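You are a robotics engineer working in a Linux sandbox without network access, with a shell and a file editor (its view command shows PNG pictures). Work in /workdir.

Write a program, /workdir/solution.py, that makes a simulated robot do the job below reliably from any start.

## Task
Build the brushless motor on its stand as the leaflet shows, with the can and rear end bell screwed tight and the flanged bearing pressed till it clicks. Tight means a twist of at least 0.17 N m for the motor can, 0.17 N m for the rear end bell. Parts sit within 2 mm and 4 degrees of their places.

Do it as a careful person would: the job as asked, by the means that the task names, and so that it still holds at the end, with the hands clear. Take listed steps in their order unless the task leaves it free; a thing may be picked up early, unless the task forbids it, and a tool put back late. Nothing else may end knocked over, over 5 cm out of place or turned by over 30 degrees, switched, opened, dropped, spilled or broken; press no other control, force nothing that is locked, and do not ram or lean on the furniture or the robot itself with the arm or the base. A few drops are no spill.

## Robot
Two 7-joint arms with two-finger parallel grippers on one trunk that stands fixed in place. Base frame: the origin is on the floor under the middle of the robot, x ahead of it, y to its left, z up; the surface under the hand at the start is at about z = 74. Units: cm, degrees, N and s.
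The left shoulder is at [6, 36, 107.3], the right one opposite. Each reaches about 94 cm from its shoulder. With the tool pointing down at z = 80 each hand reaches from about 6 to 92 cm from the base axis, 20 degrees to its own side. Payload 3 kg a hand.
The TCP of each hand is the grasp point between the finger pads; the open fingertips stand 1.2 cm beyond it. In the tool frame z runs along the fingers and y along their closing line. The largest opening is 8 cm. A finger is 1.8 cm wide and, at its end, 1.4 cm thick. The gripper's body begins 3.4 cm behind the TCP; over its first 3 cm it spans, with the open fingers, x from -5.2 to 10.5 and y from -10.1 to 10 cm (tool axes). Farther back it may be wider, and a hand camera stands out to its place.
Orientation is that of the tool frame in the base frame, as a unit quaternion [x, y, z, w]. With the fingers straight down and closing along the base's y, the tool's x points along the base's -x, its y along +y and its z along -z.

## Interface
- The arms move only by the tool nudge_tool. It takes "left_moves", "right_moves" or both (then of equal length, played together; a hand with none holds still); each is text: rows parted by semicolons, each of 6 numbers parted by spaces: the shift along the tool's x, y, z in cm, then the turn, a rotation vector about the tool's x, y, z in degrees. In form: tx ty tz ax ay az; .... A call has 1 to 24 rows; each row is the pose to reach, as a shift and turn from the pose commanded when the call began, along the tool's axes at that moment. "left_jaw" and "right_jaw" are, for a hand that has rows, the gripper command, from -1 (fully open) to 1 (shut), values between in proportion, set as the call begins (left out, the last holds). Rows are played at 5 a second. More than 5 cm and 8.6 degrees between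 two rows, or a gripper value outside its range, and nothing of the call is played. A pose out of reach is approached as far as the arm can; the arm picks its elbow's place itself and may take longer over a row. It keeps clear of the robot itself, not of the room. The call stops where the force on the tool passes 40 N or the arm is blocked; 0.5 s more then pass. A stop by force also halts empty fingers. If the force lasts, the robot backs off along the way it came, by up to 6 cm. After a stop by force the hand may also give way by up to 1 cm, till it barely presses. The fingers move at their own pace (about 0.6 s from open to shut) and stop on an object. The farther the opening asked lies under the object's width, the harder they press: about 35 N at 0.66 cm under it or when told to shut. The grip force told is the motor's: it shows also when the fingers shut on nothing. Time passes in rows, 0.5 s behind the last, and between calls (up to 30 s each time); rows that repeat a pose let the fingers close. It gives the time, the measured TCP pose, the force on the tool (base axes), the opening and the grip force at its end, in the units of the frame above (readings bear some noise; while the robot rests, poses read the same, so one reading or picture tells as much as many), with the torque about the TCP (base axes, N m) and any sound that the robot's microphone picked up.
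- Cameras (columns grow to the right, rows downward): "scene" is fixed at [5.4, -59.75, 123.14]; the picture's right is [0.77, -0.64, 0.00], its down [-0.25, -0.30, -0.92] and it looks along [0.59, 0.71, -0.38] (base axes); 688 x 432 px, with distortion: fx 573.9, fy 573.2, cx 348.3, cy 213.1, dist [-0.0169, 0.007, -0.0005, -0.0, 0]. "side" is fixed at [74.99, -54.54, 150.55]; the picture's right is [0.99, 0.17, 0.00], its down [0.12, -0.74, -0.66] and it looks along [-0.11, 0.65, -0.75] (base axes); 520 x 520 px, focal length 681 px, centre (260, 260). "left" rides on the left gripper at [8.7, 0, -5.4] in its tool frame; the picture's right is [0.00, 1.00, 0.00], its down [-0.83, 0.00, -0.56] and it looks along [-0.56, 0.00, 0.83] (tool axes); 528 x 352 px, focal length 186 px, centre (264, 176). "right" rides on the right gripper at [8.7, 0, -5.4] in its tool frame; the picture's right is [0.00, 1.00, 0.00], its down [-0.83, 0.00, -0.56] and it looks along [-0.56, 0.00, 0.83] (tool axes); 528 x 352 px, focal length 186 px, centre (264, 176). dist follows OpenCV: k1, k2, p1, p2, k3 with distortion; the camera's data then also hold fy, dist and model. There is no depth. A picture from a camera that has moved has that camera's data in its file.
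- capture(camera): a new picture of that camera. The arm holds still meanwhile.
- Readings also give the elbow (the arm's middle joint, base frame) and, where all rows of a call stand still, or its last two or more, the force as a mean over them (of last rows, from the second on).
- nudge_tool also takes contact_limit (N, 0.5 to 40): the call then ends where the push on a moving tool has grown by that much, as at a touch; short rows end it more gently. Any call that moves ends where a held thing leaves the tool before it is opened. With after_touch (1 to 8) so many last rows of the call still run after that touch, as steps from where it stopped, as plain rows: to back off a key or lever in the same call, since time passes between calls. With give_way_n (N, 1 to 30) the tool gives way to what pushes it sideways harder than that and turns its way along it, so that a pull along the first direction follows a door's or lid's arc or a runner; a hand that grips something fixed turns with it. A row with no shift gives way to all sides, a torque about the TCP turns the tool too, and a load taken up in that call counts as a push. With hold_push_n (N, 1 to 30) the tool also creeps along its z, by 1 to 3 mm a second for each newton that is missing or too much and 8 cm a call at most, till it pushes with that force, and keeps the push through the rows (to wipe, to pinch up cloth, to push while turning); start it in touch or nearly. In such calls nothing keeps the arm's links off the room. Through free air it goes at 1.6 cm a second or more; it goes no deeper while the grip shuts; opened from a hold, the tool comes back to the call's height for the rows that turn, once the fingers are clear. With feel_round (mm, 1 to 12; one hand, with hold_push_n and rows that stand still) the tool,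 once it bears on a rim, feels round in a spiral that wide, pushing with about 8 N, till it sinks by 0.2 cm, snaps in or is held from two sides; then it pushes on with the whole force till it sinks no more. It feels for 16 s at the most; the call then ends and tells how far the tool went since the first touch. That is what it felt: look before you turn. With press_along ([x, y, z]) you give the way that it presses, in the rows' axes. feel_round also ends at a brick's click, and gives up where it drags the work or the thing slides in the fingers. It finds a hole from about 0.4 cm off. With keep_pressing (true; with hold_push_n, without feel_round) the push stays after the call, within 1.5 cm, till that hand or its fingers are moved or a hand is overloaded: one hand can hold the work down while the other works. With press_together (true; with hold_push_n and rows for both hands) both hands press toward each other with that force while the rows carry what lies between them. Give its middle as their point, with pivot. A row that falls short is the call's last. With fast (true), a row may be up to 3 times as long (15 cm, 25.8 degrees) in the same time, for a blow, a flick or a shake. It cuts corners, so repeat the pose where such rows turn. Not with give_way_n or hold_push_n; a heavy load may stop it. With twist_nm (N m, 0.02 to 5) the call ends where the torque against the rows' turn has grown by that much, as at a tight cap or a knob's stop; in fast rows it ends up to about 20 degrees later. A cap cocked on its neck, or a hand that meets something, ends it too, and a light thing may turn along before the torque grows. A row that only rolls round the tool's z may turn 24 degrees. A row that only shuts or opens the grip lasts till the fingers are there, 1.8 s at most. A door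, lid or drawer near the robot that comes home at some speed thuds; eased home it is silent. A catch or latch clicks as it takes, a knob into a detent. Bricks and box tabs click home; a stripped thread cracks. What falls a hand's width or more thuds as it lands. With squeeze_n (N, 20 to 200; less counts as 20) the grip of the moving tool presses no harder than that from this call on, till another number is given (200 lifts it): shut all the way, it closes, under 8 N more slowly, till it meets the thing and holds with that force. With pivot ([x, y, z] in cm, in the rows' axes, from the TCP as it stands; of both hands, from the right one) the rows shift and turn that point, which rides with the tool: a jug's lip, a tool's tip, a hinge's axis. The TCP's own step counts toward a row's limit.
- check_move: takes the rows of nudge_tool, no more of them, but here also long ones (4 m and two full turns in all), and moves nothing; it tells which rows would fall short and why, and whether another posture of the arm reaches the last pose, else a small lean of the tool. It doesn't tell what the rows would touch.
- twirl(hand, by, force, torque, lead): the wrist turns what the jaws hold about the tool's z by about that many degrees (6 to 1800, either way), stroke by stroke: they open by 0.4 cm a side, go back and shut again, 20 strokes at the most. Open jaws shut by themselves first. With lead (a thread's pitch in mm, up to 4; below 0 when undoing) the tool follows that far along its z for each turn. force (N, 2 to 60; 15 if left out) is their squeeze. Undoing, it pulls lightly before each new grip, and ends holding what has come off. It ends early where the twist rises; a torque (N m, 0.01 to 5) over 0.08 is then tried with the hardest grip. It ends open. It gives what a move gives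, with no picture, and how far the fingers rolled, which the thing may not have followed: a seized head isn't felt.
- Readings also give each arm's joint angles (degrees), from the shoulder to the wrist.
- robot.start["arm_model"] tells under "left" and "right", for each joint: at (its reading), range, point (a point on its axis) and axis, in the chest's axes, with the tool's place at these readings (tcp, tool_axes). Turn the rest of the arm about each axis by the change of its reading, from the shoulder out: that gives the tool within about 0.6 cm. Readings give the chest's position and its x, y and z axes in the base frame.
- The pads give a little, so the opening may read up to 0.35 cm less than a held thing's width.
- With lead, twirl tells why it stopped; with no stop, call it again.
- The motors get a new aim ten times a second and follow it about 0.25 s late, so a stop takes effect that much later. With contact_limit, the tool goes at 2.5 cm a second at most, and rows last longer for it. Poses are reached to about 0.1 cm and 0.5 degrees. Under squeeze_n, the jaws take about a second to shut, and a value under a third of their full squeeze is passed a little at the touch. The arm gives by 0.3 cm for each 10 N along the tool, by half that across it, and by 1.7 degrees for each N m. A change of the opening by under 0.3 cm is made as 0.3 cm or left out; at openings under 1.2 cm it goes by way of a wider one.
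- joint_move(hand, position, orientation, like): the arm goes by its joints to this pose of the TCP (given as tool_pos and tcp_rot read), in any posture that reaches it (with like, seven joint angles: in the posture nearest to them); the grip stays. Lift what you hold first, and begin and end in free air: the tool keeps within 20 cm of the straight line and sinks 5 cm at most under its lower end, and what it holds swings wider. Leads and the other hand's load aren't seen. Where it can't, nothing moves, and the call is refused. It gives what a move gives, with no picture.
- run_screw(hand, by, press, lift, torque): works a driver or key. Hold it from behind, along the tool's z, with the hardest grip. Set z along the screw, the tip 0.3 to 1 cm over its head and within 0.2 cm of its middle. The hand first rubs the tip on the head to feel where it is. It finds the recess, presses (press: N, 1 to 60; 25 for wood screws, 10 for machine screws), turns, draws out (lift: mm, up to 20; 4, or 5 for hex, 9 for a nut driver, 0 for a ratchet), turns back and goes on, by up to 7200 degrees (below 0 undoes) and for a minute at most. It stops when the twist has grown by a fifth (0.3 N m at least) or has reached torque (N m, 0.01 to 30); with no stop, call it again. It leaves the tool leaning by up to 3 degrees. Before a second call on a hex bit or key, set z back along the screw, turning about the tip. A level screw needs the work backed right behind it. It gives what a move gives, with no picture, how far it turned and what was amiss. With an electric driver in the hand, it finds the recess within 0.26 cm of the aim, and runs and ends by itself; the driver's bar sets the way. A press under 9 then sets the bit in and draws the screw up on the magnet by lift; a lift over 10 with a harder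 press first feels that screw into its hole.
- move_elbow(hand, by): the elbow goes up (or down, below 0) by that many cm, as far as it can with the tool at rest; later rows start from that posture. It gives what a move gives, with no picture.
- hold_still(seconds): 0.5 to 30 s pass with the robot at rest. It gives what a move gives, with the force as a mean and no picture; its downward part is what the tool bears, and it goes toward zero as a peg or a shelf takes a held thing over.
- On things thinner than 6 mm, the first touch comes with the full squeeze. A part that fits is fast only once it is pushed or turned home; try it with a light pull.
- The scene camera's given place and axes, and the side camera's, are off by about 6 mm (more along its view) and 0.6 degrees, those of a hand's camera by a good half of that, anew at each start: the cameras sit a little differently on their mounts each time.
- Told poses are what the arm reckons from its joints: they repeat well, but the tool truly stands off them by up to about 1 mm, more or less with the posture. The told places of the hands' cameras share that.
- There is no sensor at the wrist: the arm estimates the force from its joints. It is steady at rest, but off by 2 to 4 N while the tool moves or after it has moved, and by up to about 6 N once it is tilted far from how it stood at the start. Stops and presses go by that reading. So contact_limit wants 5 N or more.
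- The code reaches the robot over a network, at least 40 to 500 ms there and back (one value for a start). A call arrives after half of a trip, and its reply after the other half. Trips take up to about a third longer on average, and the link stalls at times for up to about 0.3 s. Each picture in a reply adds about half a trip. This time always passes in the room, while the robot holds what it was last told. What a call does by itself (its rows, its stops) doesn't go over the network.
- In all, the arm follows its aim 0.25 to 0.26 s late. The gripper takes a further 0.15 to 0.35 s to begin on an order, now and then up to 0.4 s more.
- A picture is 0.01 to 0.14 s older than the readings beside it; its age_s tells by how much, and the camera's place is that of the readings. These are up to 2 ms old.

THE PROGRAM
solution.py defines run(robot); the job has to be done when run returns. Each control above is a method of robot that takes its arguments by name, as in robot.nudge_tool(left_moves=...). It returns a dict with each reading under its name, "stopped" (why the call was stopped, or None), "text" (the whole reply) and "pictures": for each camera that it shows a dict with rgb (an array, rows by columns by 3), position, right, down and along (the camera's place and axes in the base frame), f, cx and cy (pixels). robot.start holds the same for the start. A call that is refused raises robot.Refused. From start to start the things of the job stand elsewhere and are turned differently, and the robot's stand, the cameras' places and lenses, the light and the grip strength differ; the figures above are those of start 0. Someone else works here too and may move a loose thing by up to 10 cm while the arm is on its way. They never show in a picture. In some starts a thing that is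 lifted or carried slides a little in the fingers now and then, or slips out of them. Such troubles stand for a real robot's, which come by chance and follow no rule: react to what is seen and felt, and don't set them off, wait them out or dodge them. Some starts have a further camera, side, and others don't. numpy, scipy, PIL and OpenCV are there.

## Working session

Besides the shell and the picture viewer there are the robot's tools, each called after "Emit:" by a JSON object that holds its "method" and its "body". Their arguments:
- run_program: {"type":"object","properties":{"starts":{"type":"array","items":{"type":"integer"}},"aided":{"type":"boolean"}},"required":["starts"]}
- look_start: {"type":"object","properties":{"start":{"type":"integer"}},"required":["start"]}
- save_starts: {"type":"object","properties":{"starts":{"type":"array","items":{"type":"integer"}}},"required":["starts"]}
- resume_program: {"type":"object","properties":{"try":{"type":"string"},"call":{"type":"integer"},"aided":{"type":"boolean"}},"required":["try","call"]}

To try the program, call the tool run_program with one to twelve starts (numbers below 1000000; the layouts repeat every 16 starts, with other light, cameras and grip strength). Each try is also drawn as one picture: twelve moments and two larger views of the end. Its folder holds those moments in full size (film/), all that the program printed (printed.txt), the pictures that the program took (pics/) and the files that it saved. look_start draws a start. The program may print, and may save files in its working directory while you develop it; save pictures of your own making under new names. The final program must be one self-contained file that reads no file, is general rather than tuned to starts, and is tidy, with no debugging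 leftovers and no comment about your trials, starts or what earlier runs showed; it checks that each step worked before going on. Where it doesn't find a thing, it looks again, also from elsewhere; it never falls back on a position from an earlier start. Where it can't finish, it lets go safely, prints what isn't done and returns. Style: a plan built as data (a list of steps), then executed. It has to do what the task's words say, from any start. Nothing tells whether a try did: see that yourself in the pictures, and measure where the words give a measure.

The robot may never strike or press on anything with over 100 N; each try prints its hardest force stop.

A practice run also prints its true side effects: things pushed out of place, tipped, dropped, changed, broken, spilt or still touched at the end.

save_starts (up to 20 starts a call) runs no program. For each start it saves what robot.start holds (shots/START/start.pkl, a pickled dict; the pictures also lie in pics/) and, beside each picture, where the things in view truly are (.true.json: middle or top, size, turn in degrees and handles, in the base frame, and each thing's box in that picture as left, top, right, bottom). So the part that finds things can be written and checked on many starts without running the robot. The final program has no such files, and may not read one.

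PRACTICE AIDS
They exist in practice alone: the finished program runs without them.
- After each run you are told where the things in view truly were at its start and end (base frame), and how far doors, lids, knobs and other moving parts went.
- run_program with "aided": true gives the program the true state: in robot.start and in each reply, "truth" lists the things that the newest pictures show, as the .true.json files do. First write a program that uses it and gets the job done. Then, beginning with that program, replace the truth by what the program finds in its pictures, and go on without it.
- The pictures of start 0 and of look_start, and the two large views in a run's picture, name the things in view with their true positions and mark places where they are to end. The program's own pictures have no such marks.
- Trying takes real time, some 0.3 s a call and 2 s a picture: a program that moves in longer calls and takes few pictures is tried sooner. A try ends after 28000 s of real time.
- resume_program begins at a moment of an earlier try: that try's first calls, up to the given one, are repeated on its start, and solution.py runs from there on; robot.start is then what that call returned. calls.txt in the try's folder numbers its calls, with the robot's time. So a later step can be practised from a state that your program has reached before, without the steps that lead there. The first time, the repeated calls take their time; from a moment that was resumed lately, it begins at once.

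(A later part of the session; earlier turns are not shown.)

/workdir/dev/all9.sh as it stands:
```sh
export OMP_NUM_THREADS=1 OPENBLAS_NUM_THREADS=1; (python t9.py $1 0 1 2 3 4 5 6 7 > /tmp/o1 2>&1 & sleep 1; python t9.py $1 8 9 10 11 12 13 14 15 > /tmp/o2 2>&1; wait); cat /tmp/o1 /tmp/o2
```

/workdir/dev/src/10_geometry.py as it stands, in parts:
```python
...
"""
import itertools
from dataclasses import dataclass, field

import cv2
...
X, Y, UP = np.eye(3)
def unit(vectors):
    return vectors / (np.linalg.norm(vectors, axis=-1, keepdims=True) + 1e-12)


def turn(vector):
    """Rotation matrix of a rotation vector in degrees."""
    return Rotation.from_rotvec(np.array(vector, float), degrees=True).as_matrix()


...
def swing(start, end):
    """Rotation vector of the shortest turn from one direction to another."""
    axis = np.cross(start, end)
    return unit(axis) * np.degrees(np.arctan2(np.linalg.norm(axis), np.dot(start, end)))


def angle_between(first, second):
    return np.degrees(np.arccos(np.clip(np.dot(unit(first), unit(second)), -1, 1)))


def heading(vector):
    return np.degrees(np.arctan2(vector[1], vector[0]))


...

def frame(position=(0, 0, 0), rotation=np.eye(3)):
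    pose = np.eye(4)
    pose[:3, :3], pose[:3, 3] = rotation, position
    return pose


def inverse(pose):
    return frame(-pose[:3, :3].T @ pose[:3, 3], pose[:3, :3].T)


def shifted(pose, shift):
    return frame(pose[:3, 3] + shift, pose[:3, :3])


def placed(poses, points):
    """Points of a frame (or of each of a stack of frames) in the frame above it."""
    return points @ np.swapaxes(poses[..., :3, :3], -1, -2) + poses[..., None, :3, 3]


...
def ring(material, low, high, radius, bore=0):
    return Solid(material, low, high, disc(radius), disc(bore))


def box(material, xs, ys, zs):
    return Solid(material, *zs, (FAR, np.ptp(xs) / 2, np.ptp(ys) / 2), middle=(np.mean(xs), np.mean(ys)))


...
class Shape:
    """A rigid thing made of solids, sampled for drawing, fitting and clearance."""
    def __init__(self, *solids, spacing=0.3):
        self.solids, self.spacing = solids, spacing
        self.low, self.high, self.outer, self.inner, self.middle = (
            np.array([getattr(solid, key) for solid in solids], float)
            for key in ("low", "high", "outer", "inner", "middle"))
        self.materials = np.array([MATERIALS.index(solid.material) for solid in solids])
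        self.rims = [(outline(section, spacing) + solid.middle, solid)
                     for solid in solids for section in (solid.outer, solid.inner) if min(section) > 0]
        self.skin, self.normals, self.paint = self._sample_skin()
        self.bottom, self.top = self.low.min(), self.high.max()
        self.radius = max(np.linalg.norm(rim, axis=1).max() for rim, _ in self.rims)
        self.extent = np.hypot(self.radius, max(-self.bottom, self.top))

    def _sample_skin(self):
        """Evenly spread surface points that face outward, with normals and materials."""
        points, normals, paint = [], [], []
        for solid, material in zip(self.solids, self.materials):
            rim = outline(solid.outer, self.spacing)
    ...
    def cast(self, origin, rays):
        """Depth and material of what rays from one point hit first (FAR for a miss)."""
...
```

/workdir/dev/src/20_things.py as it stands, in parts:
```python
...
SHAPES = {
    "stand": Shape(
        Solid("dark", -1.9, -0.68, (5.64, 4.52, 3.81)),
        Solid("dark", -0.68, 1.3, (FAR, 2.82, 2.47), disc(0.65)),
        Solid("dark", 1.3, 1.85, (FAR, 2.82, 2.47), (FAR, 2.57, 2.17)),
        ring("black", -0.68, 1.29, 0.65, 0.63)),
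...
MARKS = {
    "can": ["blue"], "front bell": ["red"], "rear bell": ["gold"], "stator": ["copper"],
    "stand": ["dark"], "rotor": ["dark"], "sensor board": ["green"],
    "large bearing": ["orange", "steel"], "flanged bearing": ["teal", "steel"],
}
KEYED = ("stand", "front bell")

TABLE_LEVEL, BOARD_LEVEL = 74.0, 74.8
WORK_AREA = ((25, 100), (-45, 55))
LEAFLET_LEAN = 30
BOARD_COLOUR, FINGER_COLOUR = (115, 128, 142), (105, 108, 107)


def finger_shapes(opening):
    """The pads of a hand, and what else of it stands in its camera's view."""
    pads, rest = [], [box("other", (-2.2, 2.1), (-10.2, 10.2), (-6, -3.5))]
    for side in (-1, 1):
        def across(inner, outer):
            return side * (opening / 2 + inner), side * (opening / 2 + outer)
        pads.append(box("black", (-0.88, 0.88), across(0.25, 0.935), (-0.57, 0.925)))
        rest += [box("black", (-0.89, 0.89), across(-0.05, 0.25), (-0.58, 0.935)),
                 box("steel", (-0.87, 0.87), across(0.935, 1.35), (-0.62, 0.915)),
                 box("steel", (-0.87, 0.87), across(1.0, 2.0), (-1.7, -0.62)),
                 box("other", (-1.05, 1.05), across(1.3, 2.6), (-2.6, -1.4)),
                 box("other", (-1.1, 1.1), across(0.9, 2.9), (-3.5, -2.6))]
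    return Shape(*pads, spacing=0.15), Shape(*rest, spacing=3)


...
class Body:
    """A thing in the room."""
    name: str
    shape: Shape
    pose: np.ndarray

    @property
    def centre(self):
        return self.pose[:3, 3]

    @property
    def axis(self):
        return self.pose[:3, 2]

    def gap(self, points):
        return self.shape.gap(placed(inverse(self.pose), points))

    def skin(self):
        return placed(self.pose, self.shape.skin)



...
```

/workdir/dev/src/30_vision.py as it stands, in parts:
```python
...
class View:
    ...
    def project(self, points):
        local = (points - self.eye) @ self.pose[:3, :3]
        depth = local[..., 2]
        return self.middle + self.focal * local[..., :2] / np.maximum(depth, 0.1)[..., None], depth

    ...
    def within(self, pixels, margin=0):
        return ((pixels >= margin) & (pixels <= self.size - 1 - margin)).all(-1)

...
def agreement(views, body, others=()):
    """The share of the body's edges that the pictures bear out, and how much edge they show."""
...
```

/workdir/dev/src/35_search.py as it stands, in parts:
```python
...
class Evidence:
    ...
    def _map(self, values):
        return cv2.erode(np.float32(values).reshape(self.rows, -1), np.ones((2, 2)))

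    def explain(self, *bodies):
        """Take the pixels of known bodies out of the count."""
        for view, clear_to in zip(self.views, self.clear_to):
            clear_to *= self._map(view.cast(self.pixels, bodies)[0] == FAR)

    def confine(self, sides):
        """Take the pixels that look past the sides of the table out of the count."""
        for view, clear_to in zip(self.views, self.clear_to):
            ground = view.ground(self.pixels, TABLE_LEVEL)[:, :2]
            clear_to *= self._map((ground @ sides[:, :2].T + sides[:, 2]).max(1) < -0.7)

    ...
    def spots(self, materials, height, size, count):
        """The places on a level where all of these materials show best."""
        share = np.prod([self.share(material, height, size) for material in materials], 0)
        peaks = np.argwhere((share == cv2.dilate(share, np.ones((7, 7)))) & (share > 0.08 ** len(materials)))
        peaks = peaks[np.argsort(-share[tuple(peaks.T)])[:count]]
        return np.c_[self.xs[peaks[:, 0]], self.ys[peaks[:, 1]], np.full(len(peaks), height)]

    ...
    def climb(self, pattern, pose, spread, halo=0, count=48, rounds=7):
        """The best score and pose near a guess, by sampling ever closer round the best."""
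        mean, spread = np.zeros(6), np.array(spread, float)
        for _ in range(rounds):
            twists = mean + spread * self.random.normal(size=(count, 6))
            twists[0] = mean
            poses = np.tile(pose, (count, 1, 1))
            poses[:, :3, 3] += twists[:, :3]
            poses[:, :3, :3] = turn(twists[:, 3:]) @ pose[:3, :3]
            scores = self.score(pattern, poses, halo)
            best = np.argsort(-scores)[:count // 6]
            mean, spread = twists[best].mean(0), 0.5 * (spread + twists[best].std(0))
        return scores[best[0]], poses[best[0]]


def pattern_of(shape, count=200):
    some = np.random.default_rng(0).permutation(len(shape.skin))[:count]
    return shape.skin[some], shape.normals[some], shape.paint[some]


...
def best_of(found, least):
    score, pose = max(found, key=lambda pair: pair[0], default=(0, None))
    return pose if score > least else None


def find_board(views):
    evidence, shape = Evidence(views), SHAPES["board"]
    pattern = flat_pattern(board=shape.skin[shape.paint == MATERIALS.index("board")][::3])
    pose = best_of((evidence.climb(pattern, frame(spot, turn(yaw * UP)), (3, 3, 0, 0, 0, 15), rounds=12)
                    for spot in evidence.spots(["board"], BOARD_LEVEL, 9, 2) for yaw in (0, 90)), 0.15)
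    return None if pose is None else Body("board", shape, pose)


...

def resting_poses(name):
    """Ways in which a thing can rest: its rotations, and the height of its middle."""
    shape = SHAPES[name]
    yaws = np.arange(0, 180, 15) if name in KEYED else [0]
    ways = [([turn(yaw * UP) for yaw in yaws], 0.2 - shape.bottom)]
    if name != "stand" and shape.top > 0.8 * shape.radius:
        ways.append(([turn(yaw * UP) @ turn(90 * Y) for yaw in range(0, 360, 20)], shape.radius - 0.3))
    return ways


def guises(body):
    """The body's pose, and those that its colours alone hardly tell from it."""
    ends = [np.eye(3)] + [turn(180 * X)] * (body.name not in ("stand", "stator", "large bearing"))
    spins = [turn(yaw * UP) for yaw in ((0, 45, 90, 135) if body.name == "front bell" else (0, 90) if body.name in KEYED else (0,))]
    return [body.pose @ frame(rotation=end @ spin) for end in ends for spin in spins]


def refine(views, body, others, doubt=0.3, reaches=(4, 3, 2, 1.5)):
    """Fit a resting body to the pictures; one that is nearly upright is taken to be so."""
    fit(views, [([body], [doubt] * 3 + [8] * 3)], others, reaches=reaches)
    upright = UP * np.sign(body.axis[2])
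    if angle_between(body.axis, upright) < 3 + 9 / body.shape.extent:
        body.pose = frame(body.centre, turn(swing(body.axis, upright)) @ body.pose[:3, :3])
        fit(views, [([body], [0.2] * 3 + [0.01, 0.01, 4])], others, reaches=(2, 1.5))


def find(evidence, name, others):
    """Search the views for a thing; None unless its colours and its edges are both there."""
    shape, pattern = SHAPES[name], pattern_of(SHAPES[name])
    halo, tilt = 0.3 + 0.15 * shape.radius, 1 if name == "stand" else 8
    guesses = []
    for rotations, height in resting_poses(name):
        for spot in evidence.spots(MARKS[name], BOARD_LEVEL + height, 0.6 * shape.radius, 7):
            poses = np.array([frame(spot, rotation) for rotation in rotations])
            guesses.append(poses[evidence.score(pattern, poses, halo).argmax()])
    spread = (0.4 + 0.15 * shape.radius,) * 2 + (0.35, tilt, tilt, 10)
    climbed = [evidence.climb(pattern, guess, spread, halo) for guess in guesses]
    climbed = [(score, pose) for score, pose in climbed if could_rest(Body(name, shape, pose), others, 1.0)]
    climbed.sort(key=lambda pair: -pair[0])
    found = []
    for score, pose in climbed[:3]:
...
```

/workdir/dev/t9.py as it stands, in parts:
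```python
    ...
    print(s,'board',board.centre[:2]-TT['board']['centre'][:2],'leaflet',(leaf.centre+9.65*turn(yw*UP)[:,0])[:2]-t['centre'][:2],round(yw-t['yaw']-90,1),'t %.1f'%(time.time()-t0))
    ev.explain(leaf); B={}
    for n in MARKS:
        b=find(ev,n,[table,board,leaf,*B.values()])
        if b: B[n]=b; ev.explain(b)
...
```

```bash
cd /workdir/dev; python - <<'E'
p='/workdir/dev/src/10_geometry.py'
s=open(p).read()
s=s.replace('''    axis = np.cross(start, end)
    return unit(axis) * np.degrees(np.arctan2(np.linalg.norm(axis), np.dot(start, end)))


def angle_between(first, second):
    return np.degrees(np.arccos(np.clip(np.dot(unit(first), unit(second)), -1, 1)))


def heading(vector):
    return np.degrees(np.arctan2(vector[1], vector[0]))
''','''    return unit(np.cross(start, end)) * angle_between(start, end)[..., None]


def angle_between(first, second):
    return np.degrees(np.arccos(np.clip((unit(first) * unit(second)).sum(-1), -1, 1)))


def heading(vectors):
    return np.degrees(np.arctan2(vectors[..., 1], vectors[..., 0]))
''')
s=s.replace('''def frame(position=(0, 0, 0), rotation=np.eye(3)):
    pose = np.eye(4)
    pose[:3, :3], pose[:3, 3] = rotation, position
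    return pose
''','''def frame(position=(0, 0, 0), rotation=np.eye(3)):
    """A pose, or a stack of poses."""
    pose = np.tile(np.eye(4), (*np.broadcast_shapes(np.shape(position)[:-1], rotation.shape[:-2]), 1, 1))
    pose[..., :3, :3], pose[..., :3, 3] = rotation, position
    return pose


def spun(yaws):
    """Rotations about the upright."""
    return turn(np.multiply.outer(yaws, UP))
''')
s=s.replace('''    return frame(pose[:3, 3] + shift, pose[:3, :3])
''','''    return frame(pose[..., :3, 3] + shift, pose[..., :3, :3])


def uprighted(pose):
    """The pose turned about its origin by the least that brings its z straight up."""
    return frame(pose[:3, 3], turn(swing(pose[:3, 2], UP)) @ pose[:3, :3])
''')
s=s.replace("import itertools\nfrom dataclasses import dataclass, field\n","import functools\nimport itertools\nfrom dataclasses import dataclass\n")
s=s.replace('''        self.extent = np.hypot(self.radius, max(-self.bottom, self.top))
''','''        self.extent = np.hypot(self.radius, max(-self.bottom, self.top))
        self.brinks = np.concatenate([np.c_[rim, np.full(len(rim), height)]
                                      for rim, solid in self.rims for height in (solid.low, solid.high)])
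        self.hull = np.concatenate([points[np.unique((points / 0.6).round(), axis=0, return_index=True)[1]]
                                    for points in (self.brinks, self.skin)])
''')
open(p,'w').write(s)

p='/workdir/dev/src/35_search.py'
s=open(p).read()
s=s.replace('''    def confine(self''','''    def screen(self, body):
        """Take what lies behind a body out of the count."""
        for view, clear_to in zip(self.views, self.clear_to):
            np.minimum(clear_to, self._map(view.cast(self.pixels, [body])[0]), out=clear_to)

    def confine(self''')
s=s.replace('''            poses = np.tile(pose, (count, 1, 1))
            poses[:, :3, 3] += twists[:, :3]
            poses[:, :3, :3] = turn(twists[:, 3:]) @ pose[:3, :3]
''','''            poses = frame(pose[:3, 3] + twists[:, :3], turn(twists[:, 3:]) @ pose[:3, :3])
''')
old=s[s.index('def resting_poses'):]
new='''def resting_poses(name):
    """Ways in which a thing can rest: its rotations, and the height of its middle."""
    shape = SHAPES[name]
    ways = [(spun(np.arange(0, 180, 15) if name in KEYED else [0]), 0.2 - shape.bottom)]
    if name in LONG:
        ways.append((spun(np.arange(0, 360, 20)) @ turn(90 * Y), shape.radius - 0.3))
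    return ways


def guises(name, pose):
    """A pose, and those that colours alone hardly tell from it."""
    ends = [0] if name in ("stand", *REVERSIBLE) else [0, 180]
    spins = [0, 45, 90, 135] if name in KEYED else [0]
    return [pose @ frame(rotation=turn(end * X) @ spun(spin)) for end in ends for spin in spins]


def refine(views, body, others, doubt=0.3, reaches=(4, 3, 2, 1.5)):
    """Fit a resting body to the pictures.  One that is nearly upright is taken to be so,
    and one that is nearly level with the table, the board or a peg to stand on it."""
    fit(views, [([body], [doubt] * 3 + [8] * 3)], others, reaches=reaches)
    upright = UP * np.sign(body.axis[2])
    if angle_between(body.axis, upright) < 3 + 20 / body.shape.extent ** 2:
        body.pose = frame(body.centre, turn(swing(body.axis, upright)) @ body.pose[:3, :3])
        levels = np.array([TABLE_LEVEL, BOARD_LEVEL, BOARD_LEVEL + PEGS.get(body.name, (0,))[0]])
        drop = min(body.foot - levels, key=abs)
        standing = abs(drop) < 0.3
        body.pose = shifted(body.pose, -drop * standing * UP)
        fit(views, [([body], [0.3, 0.3, 0.025 if standing else 0.2, 0.01, 0.01, 4])], others, reaches=(3, 2, 1.5))


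def could_rest(body, others, slack):
    """Whether a body is neither in the air nor sunk into something."""
    hull = placed(body.pose, body.shape.hull)
    gap = min(other.gap(hull).min() for other in others)
    return -slack < gap < 0.9 + slack


def find(evidence, name, others):
    """Search the views for a thing; None unless its colours and its edges are both there."""
    shape, pattern = SHAPES[name], pattern_of(SHAPES[name])
    halo, tilt = 0.3 + 0.15 * shape.radius, 1 if name == "stand" else 8
    guesses = []
    for rotations, height in resting_poses(name):
        for spot in evidence.spots(MARKS[name], BOARD_LEVEL + height, 0.6 * shape.radius, 7):
            poses = frame(spot, rotations)
            guesses.append(poses[evidence.score(pattern, poses, halo).argmax()])
    spread = (0.4 + 0.15 * shape.radius,) * 2 + (0.35, tilt, tilt, 10)
    climbed = [evidence.climb(pattern, guess, spread, halo) for guess in guesses]
    climbed = [(score, pose) for score, pose in climbed if could_rest(Body(name, shape, pose), others, 1.0)]
    climbed.sort(key=lambda pair: -pair[0])
    found = []
    for score, pose in climbed[:3]:
        if score < 0.6 * climbed[0][0]:
            break
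        views = [view for view in evidence.views if view.within(view.project(pose[:3, 3])[0], -30)]
        for guise in guises(name, pose) if views else ():
            body = Body(name, shape, guise)
            refine(views, body, others)
            share, length = agreement(views, body, others)
            if share > LEAST_AGREEMENT and length > 15 and could_rest(body, others, 0.5):
                likely = 0.3 if body.axis[2] < -0.7 and name not in REVERSIBLE else 1
                found.append((likely * score * length * (share - LEAST_AGREEMENT) ** 3, body))
    return best_of(found, 0)
'''
s=s.replace(old,new)
s=s.replace("frame(spot, turn(yaw * UP))","frame(spot, spun(yaw))")
open(p,'w').write(s)

p='/workdir/dev/src/20_things.py'
s=open(p).read()
s=s.replace('''KEYED = ("stand", "front bell")
''','''VIVID = ("can", "front bell", "rear bell", "stator")
KEYED = ("stand", "front bell")
LONG = ("can", "stator", "rotor")
REVERSIBLE = ("stator", "large bearing")

# The board's pegs: how high each holds its part, its own height and its radius.
PEGS = {"large bearing": (0.6, 0.6, 0.75), "flanged bearing": (0.6, 0.6, 0.7),
        "sensor board": (0.9, 0.9, 1.2), "rotor": (0, 2.4, 0.75)}
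''')
s=s.replace('''    def skin(self):
        return placed(self.pose, self.shape.skin)
''','''    @property
    def foot(self):
        return placed(self.pose, self.shape.brinks)[:, 2].min()

    @property
    def crown(self):
        return placed(self.pose, self.shape.brinks)[:, 2].max()
''')
s=s.replace('''def finger_shapes(opening):''','''@functools.cache
def hand_shape(opening):
    """The room that a hand takes up, in its tool frame."""
    fingers = [box("other", (-half, half), (side * opening / 2, side * (opening / 2 + thickness)), zs)
               for side in (-1, 1) for half, thickness, zs in ((0.9, 1.4, (-1, FINGERTIP)), (1.05, 2.7, (-3.4, -1)))]
    return Shape(*fingers,
                 box("other", (-2.4, 2.4), (-10.4, 10.4), (-6, -3.3)), box("other", (-3.4, 3.4), (-10.6, 10.6), (-10, -6)),
                 box("other", (-5.5, -2.4), (-2.5, 2.5), (-9.5, -4.2)), box("other", (7.5, 11.4), (-1.5, 1.5), (-8.4, -4.2)),
                 box("other", (2.4, 8.5), (-1, 1), (-11, -6.2)),
                 ring("other", -15.5, -10, 8.5), ring("other", -30, -15.5, 7), spacing=3)


def finger_shapes(opening):''')
s=s.replace("LEAFLET_LEAN = 30\n","LEAFLET_LEAN = 30\nFINGERTIP = 1.25\n")
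open(p,'w').write(s)
p='t9.py'
s=open(p).read()
s=s.replace("ev.explain(leaf); B={}","ev.screen(leaf); B={}").replace("        b=find(ev,n,","        if n not in VIVID: ev.explain(leaf)\n        b=find(ev,n,")
open(p,'w').write(s)
E
sh all9.sh over,A,B,D | grep -v "^[0-9]"
```

```text
    flanged bearing [ 0.02 -0.12 -0.05] tilt 0/0 yaw 0.0 agree 0.49 1024 
     0.11 0.08 0.15 0.08 0.10 0.06 0.07 0.08 0.12 t 16.6 2.5
     0.11 0.05 0.05 0.06 0.09 0.05 0.06 0.08 0.05 t 16.7 2.6
     0.19 0.14 0.07 0.09 0.05 0.07 0.05 0.08 0.12 t 17.0 2.7
     0.15 0.05 0.09 0.14 0.04 0.07 0.04 0.10 0.06 t 16.3 2.6
     0.13 0.11 0.12 0.07 0.02 0.06 0.05 0.07 0.04 t 19.2 2.7
     0.08 0.05 0.04 0.06 0.09 0.06 0.13 0.13 0.06 t 17.3 2.4
     0.09 0.08 0.08 0.09 0.06 0.05 0.06 0.07 0.10 t 17.1 2.5
     0.14 0.09 0.11 0.15 0.11 0.11 0.11 0.14 0.13 t 17.2 2.6
     0.10 0.04 0.07 0.07 0.05 0.03 0.07 0.03 0.09 t 16.2 2.6
     0.07 0.09 0.04 0.03 0.06 0.06 0.08 0.06 0.03 t 17.7 2.7
     0.13 0.05 0.01 0.09 0.03 0.05 0.07 0.06 0.03 t 18.4 2.3
     0.10 0.09 0.14 0.05 0.12 0.13 0.12 0.06 0.11 t 16.1 2.8
    flanged bearing [ 0.07 -0.02 -0.01] tilt 0/0 yaw 0.0 agree 0.42 1038 
     0.09 0.05 0.03 0.06 0.12 0.06 0.08 0.05 0.07 t 18.1 2.6
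    flanged bearing [ 0.01  0.07 -0.16] tilt 0/0 yaw 0.0 agree 0.46 896 
     0.11 0.09 0.04 0.07 0.12 0.08 0.10 0.09 0.16 t 17.4 2.5
     0.11 0.03 0.10 0.07 0.05 0.07 0.08 0.08 0.08 t 16.3 2.5
     0.11 0.15 0.04 0.07 0.05 0.06 0.09 0.08 0.08 t 17.8 2.6
```

```bash
cd /workdir; grep -rh "stopped in row\|out of reach\|heard\|left the tool" runs/*/log.txt runs/*/printed.txt 2>/dev/null | sed 's/[0-9.]\+/N/g' | cut -c1-260 | sort | uniq -c | sort -rn | head -30; head -5 runs/011_start1/calls.txt | cut -c1-300
```

```text
     91    > right hand out of reach, approached as far as the arm can: row N (row N: joint N at its end (N is at the shoulder); short by N cm and N degrees)
     43    > stopped in row N (right hand): TOUCH; 
      5    > the right tool went since the first touch: [-N, N, -N] | stopped in row N (right hand): it sank and bears again, or is held from two sides; the commanded pose is now the measured one
      5    > the right tool went since the first touch: [-N, -N, -N] | stopped in row N (right hand): it sank and bears again, or is held from two sides; the commanded pose is now the measured one
      5    > stops so far: N, the hardest at N N | stopped in row N (right hand): TOUCH; 
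      4    > stops so far: N, the hardest at N N | stopped in row N (right hand): the force on the tool passed its limit at N N (the readings are from after the stop); the commanded pose is now the measured one
      3 stopped stopped in row N (right hand): the force on the tool changed by as much as was asked; the commanded pose now lies on the row's line, as far along as the tool got
      3    > stopped in row N (right hand): the force on the tool changed by as much as was asked; the commanded pose now lies on the row's line, as far along as the tool got
      1 SHORT [ N -N  N] [ N -N  N] right hand out of reach, approached as far as the arm can: row N (row N: joint N at its end (N is at the shoulder); short by N cm and N degrees)
      1 SHORT [ N -N  N] [ N -N   N ] right hand out of reach, approached as far as the arm can: row N (row N: joint N at its end (N is at the shoulder); short by N cm and N degrees)
      1    felt: above final by N tcp [-N -N] f [ N -N  N] [-N -N N ] tilt N yaw N dt N stopped in row N (right hand): it sank and bears again, or is held from two sides; the commanded pose is now the measured one ['[-N -N N] tilt N yaw N']
      1    felt: above final by -N tcp [-N -N] f [-N -N -N] [-N -N N] tilt N yaw N dt N stopped in row N (right hand): it sank and bears again, or is held from two sides; the commanded pose is now the measured one ['[-N -N N] tilt N yaw N']
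      1    felt: above final by -N tcp [-N -N] f [-N -N -N] [-N -N N ] tilt N yaw N dt N stopped in row N (right hand): it sank and bears again, or is held from two sides; the commanded pose is now the measured one ['[-N -N N] tilt N yaw N']
      1    felt: above final by -N tcp [-N -N] f [ N  N -N] [-N -N N ] tilt N yaw N dt N stopped in row N (right hand): it sank and bears again, or is held from two sides; the commanded pose is now the measured one ['[-N -N N] tilt N yaw N']
      1    felt: above final by -N tcp [-N -N] f [ N  N  -N] [-N -N N] tilt N yaw -N dt N stopped in row N (right hand): it sank and bears again, or is held from two sides; the commanded pose is now the measured one ['[-N -N N] tilt N yaw -N']
      1    felt: above final by -N tcp [-N -N] f [ N   N -N] [ N  -N N ] tilt N yaw N dt N stopped in row N (right hand): it sank and bears again, or is held from two sides; the commanded pose is now the measured one ['[-N -N N] tilt N yaw N']
      1    felt: above final by -N tcp [-N  N] f [ N -N -N] [-N  N  N] tilt N yaw -N dt N stopped in row N (right hand): it sank and bears again, or is held from two sides; the commanded pose is now the measured one ['[-N  N  N] tilt N yaw -N']
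      1    felt: above final by -N tcp [-N  N] f [ N -N  N] [-N  N N] tilt N yaw -N dt N stopped in row N (right hand): it sank and bears again, or is held from two sides; the commanded pose is now the measured one ['[-N  N N] tilt N yaw -N']
      1    felt: above final by -N tcp [-N  N] f [ N  -N -N] [ N  -N N] tilt N yaw -N dt N stopped in row N (right hand): it sank and bears again, or is held from two sides; the commanded pose is now the measured one ['[-N -N N] tilt N yaw -N']
      1    felt: above final by -N tcp [-N  N ] f [ N  -N -N] [ N   N N] tilt N yaw -N dt N stopped in row N (right hand): it sank and bears again, or is held from two sides; the commanded pose is now the measured one ['[ N   N N] tilt N yaw -N']
      1    felt: above final by -N tcp [ N   -N] f [ N -N  N] [ N  -N N ] tilt N yaw N dt N stopped in row N (right hand): it sank and bears again, or is held from two sides; the commanded pose is now the measured one ['[-N -N N] tilt N yaw N']
      1    > the right tool went since the first touch: [N, -N, -N] | stopped in row N (right hand): it sank and bears again, or is held from two sides; the commanded pose is now the measured one
      1    > stopped in row N (right hand): the torque grew by the amount asked; the commanded pose is now the measured one
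      1    > stopped in row N (right hand): the held thing left the tool; the commanded pose is now the measured one
      1    > stopped in row N (left hand): TOUCH; 
      1    > heard: thud
      1    > heard: snap
1 2.0 s nudge_tool
2 5.1 s nudge_tool
3 6.5 s nudge_tool
4 7.5 s nudge_tool
5 8.4 s nudge_tool
```

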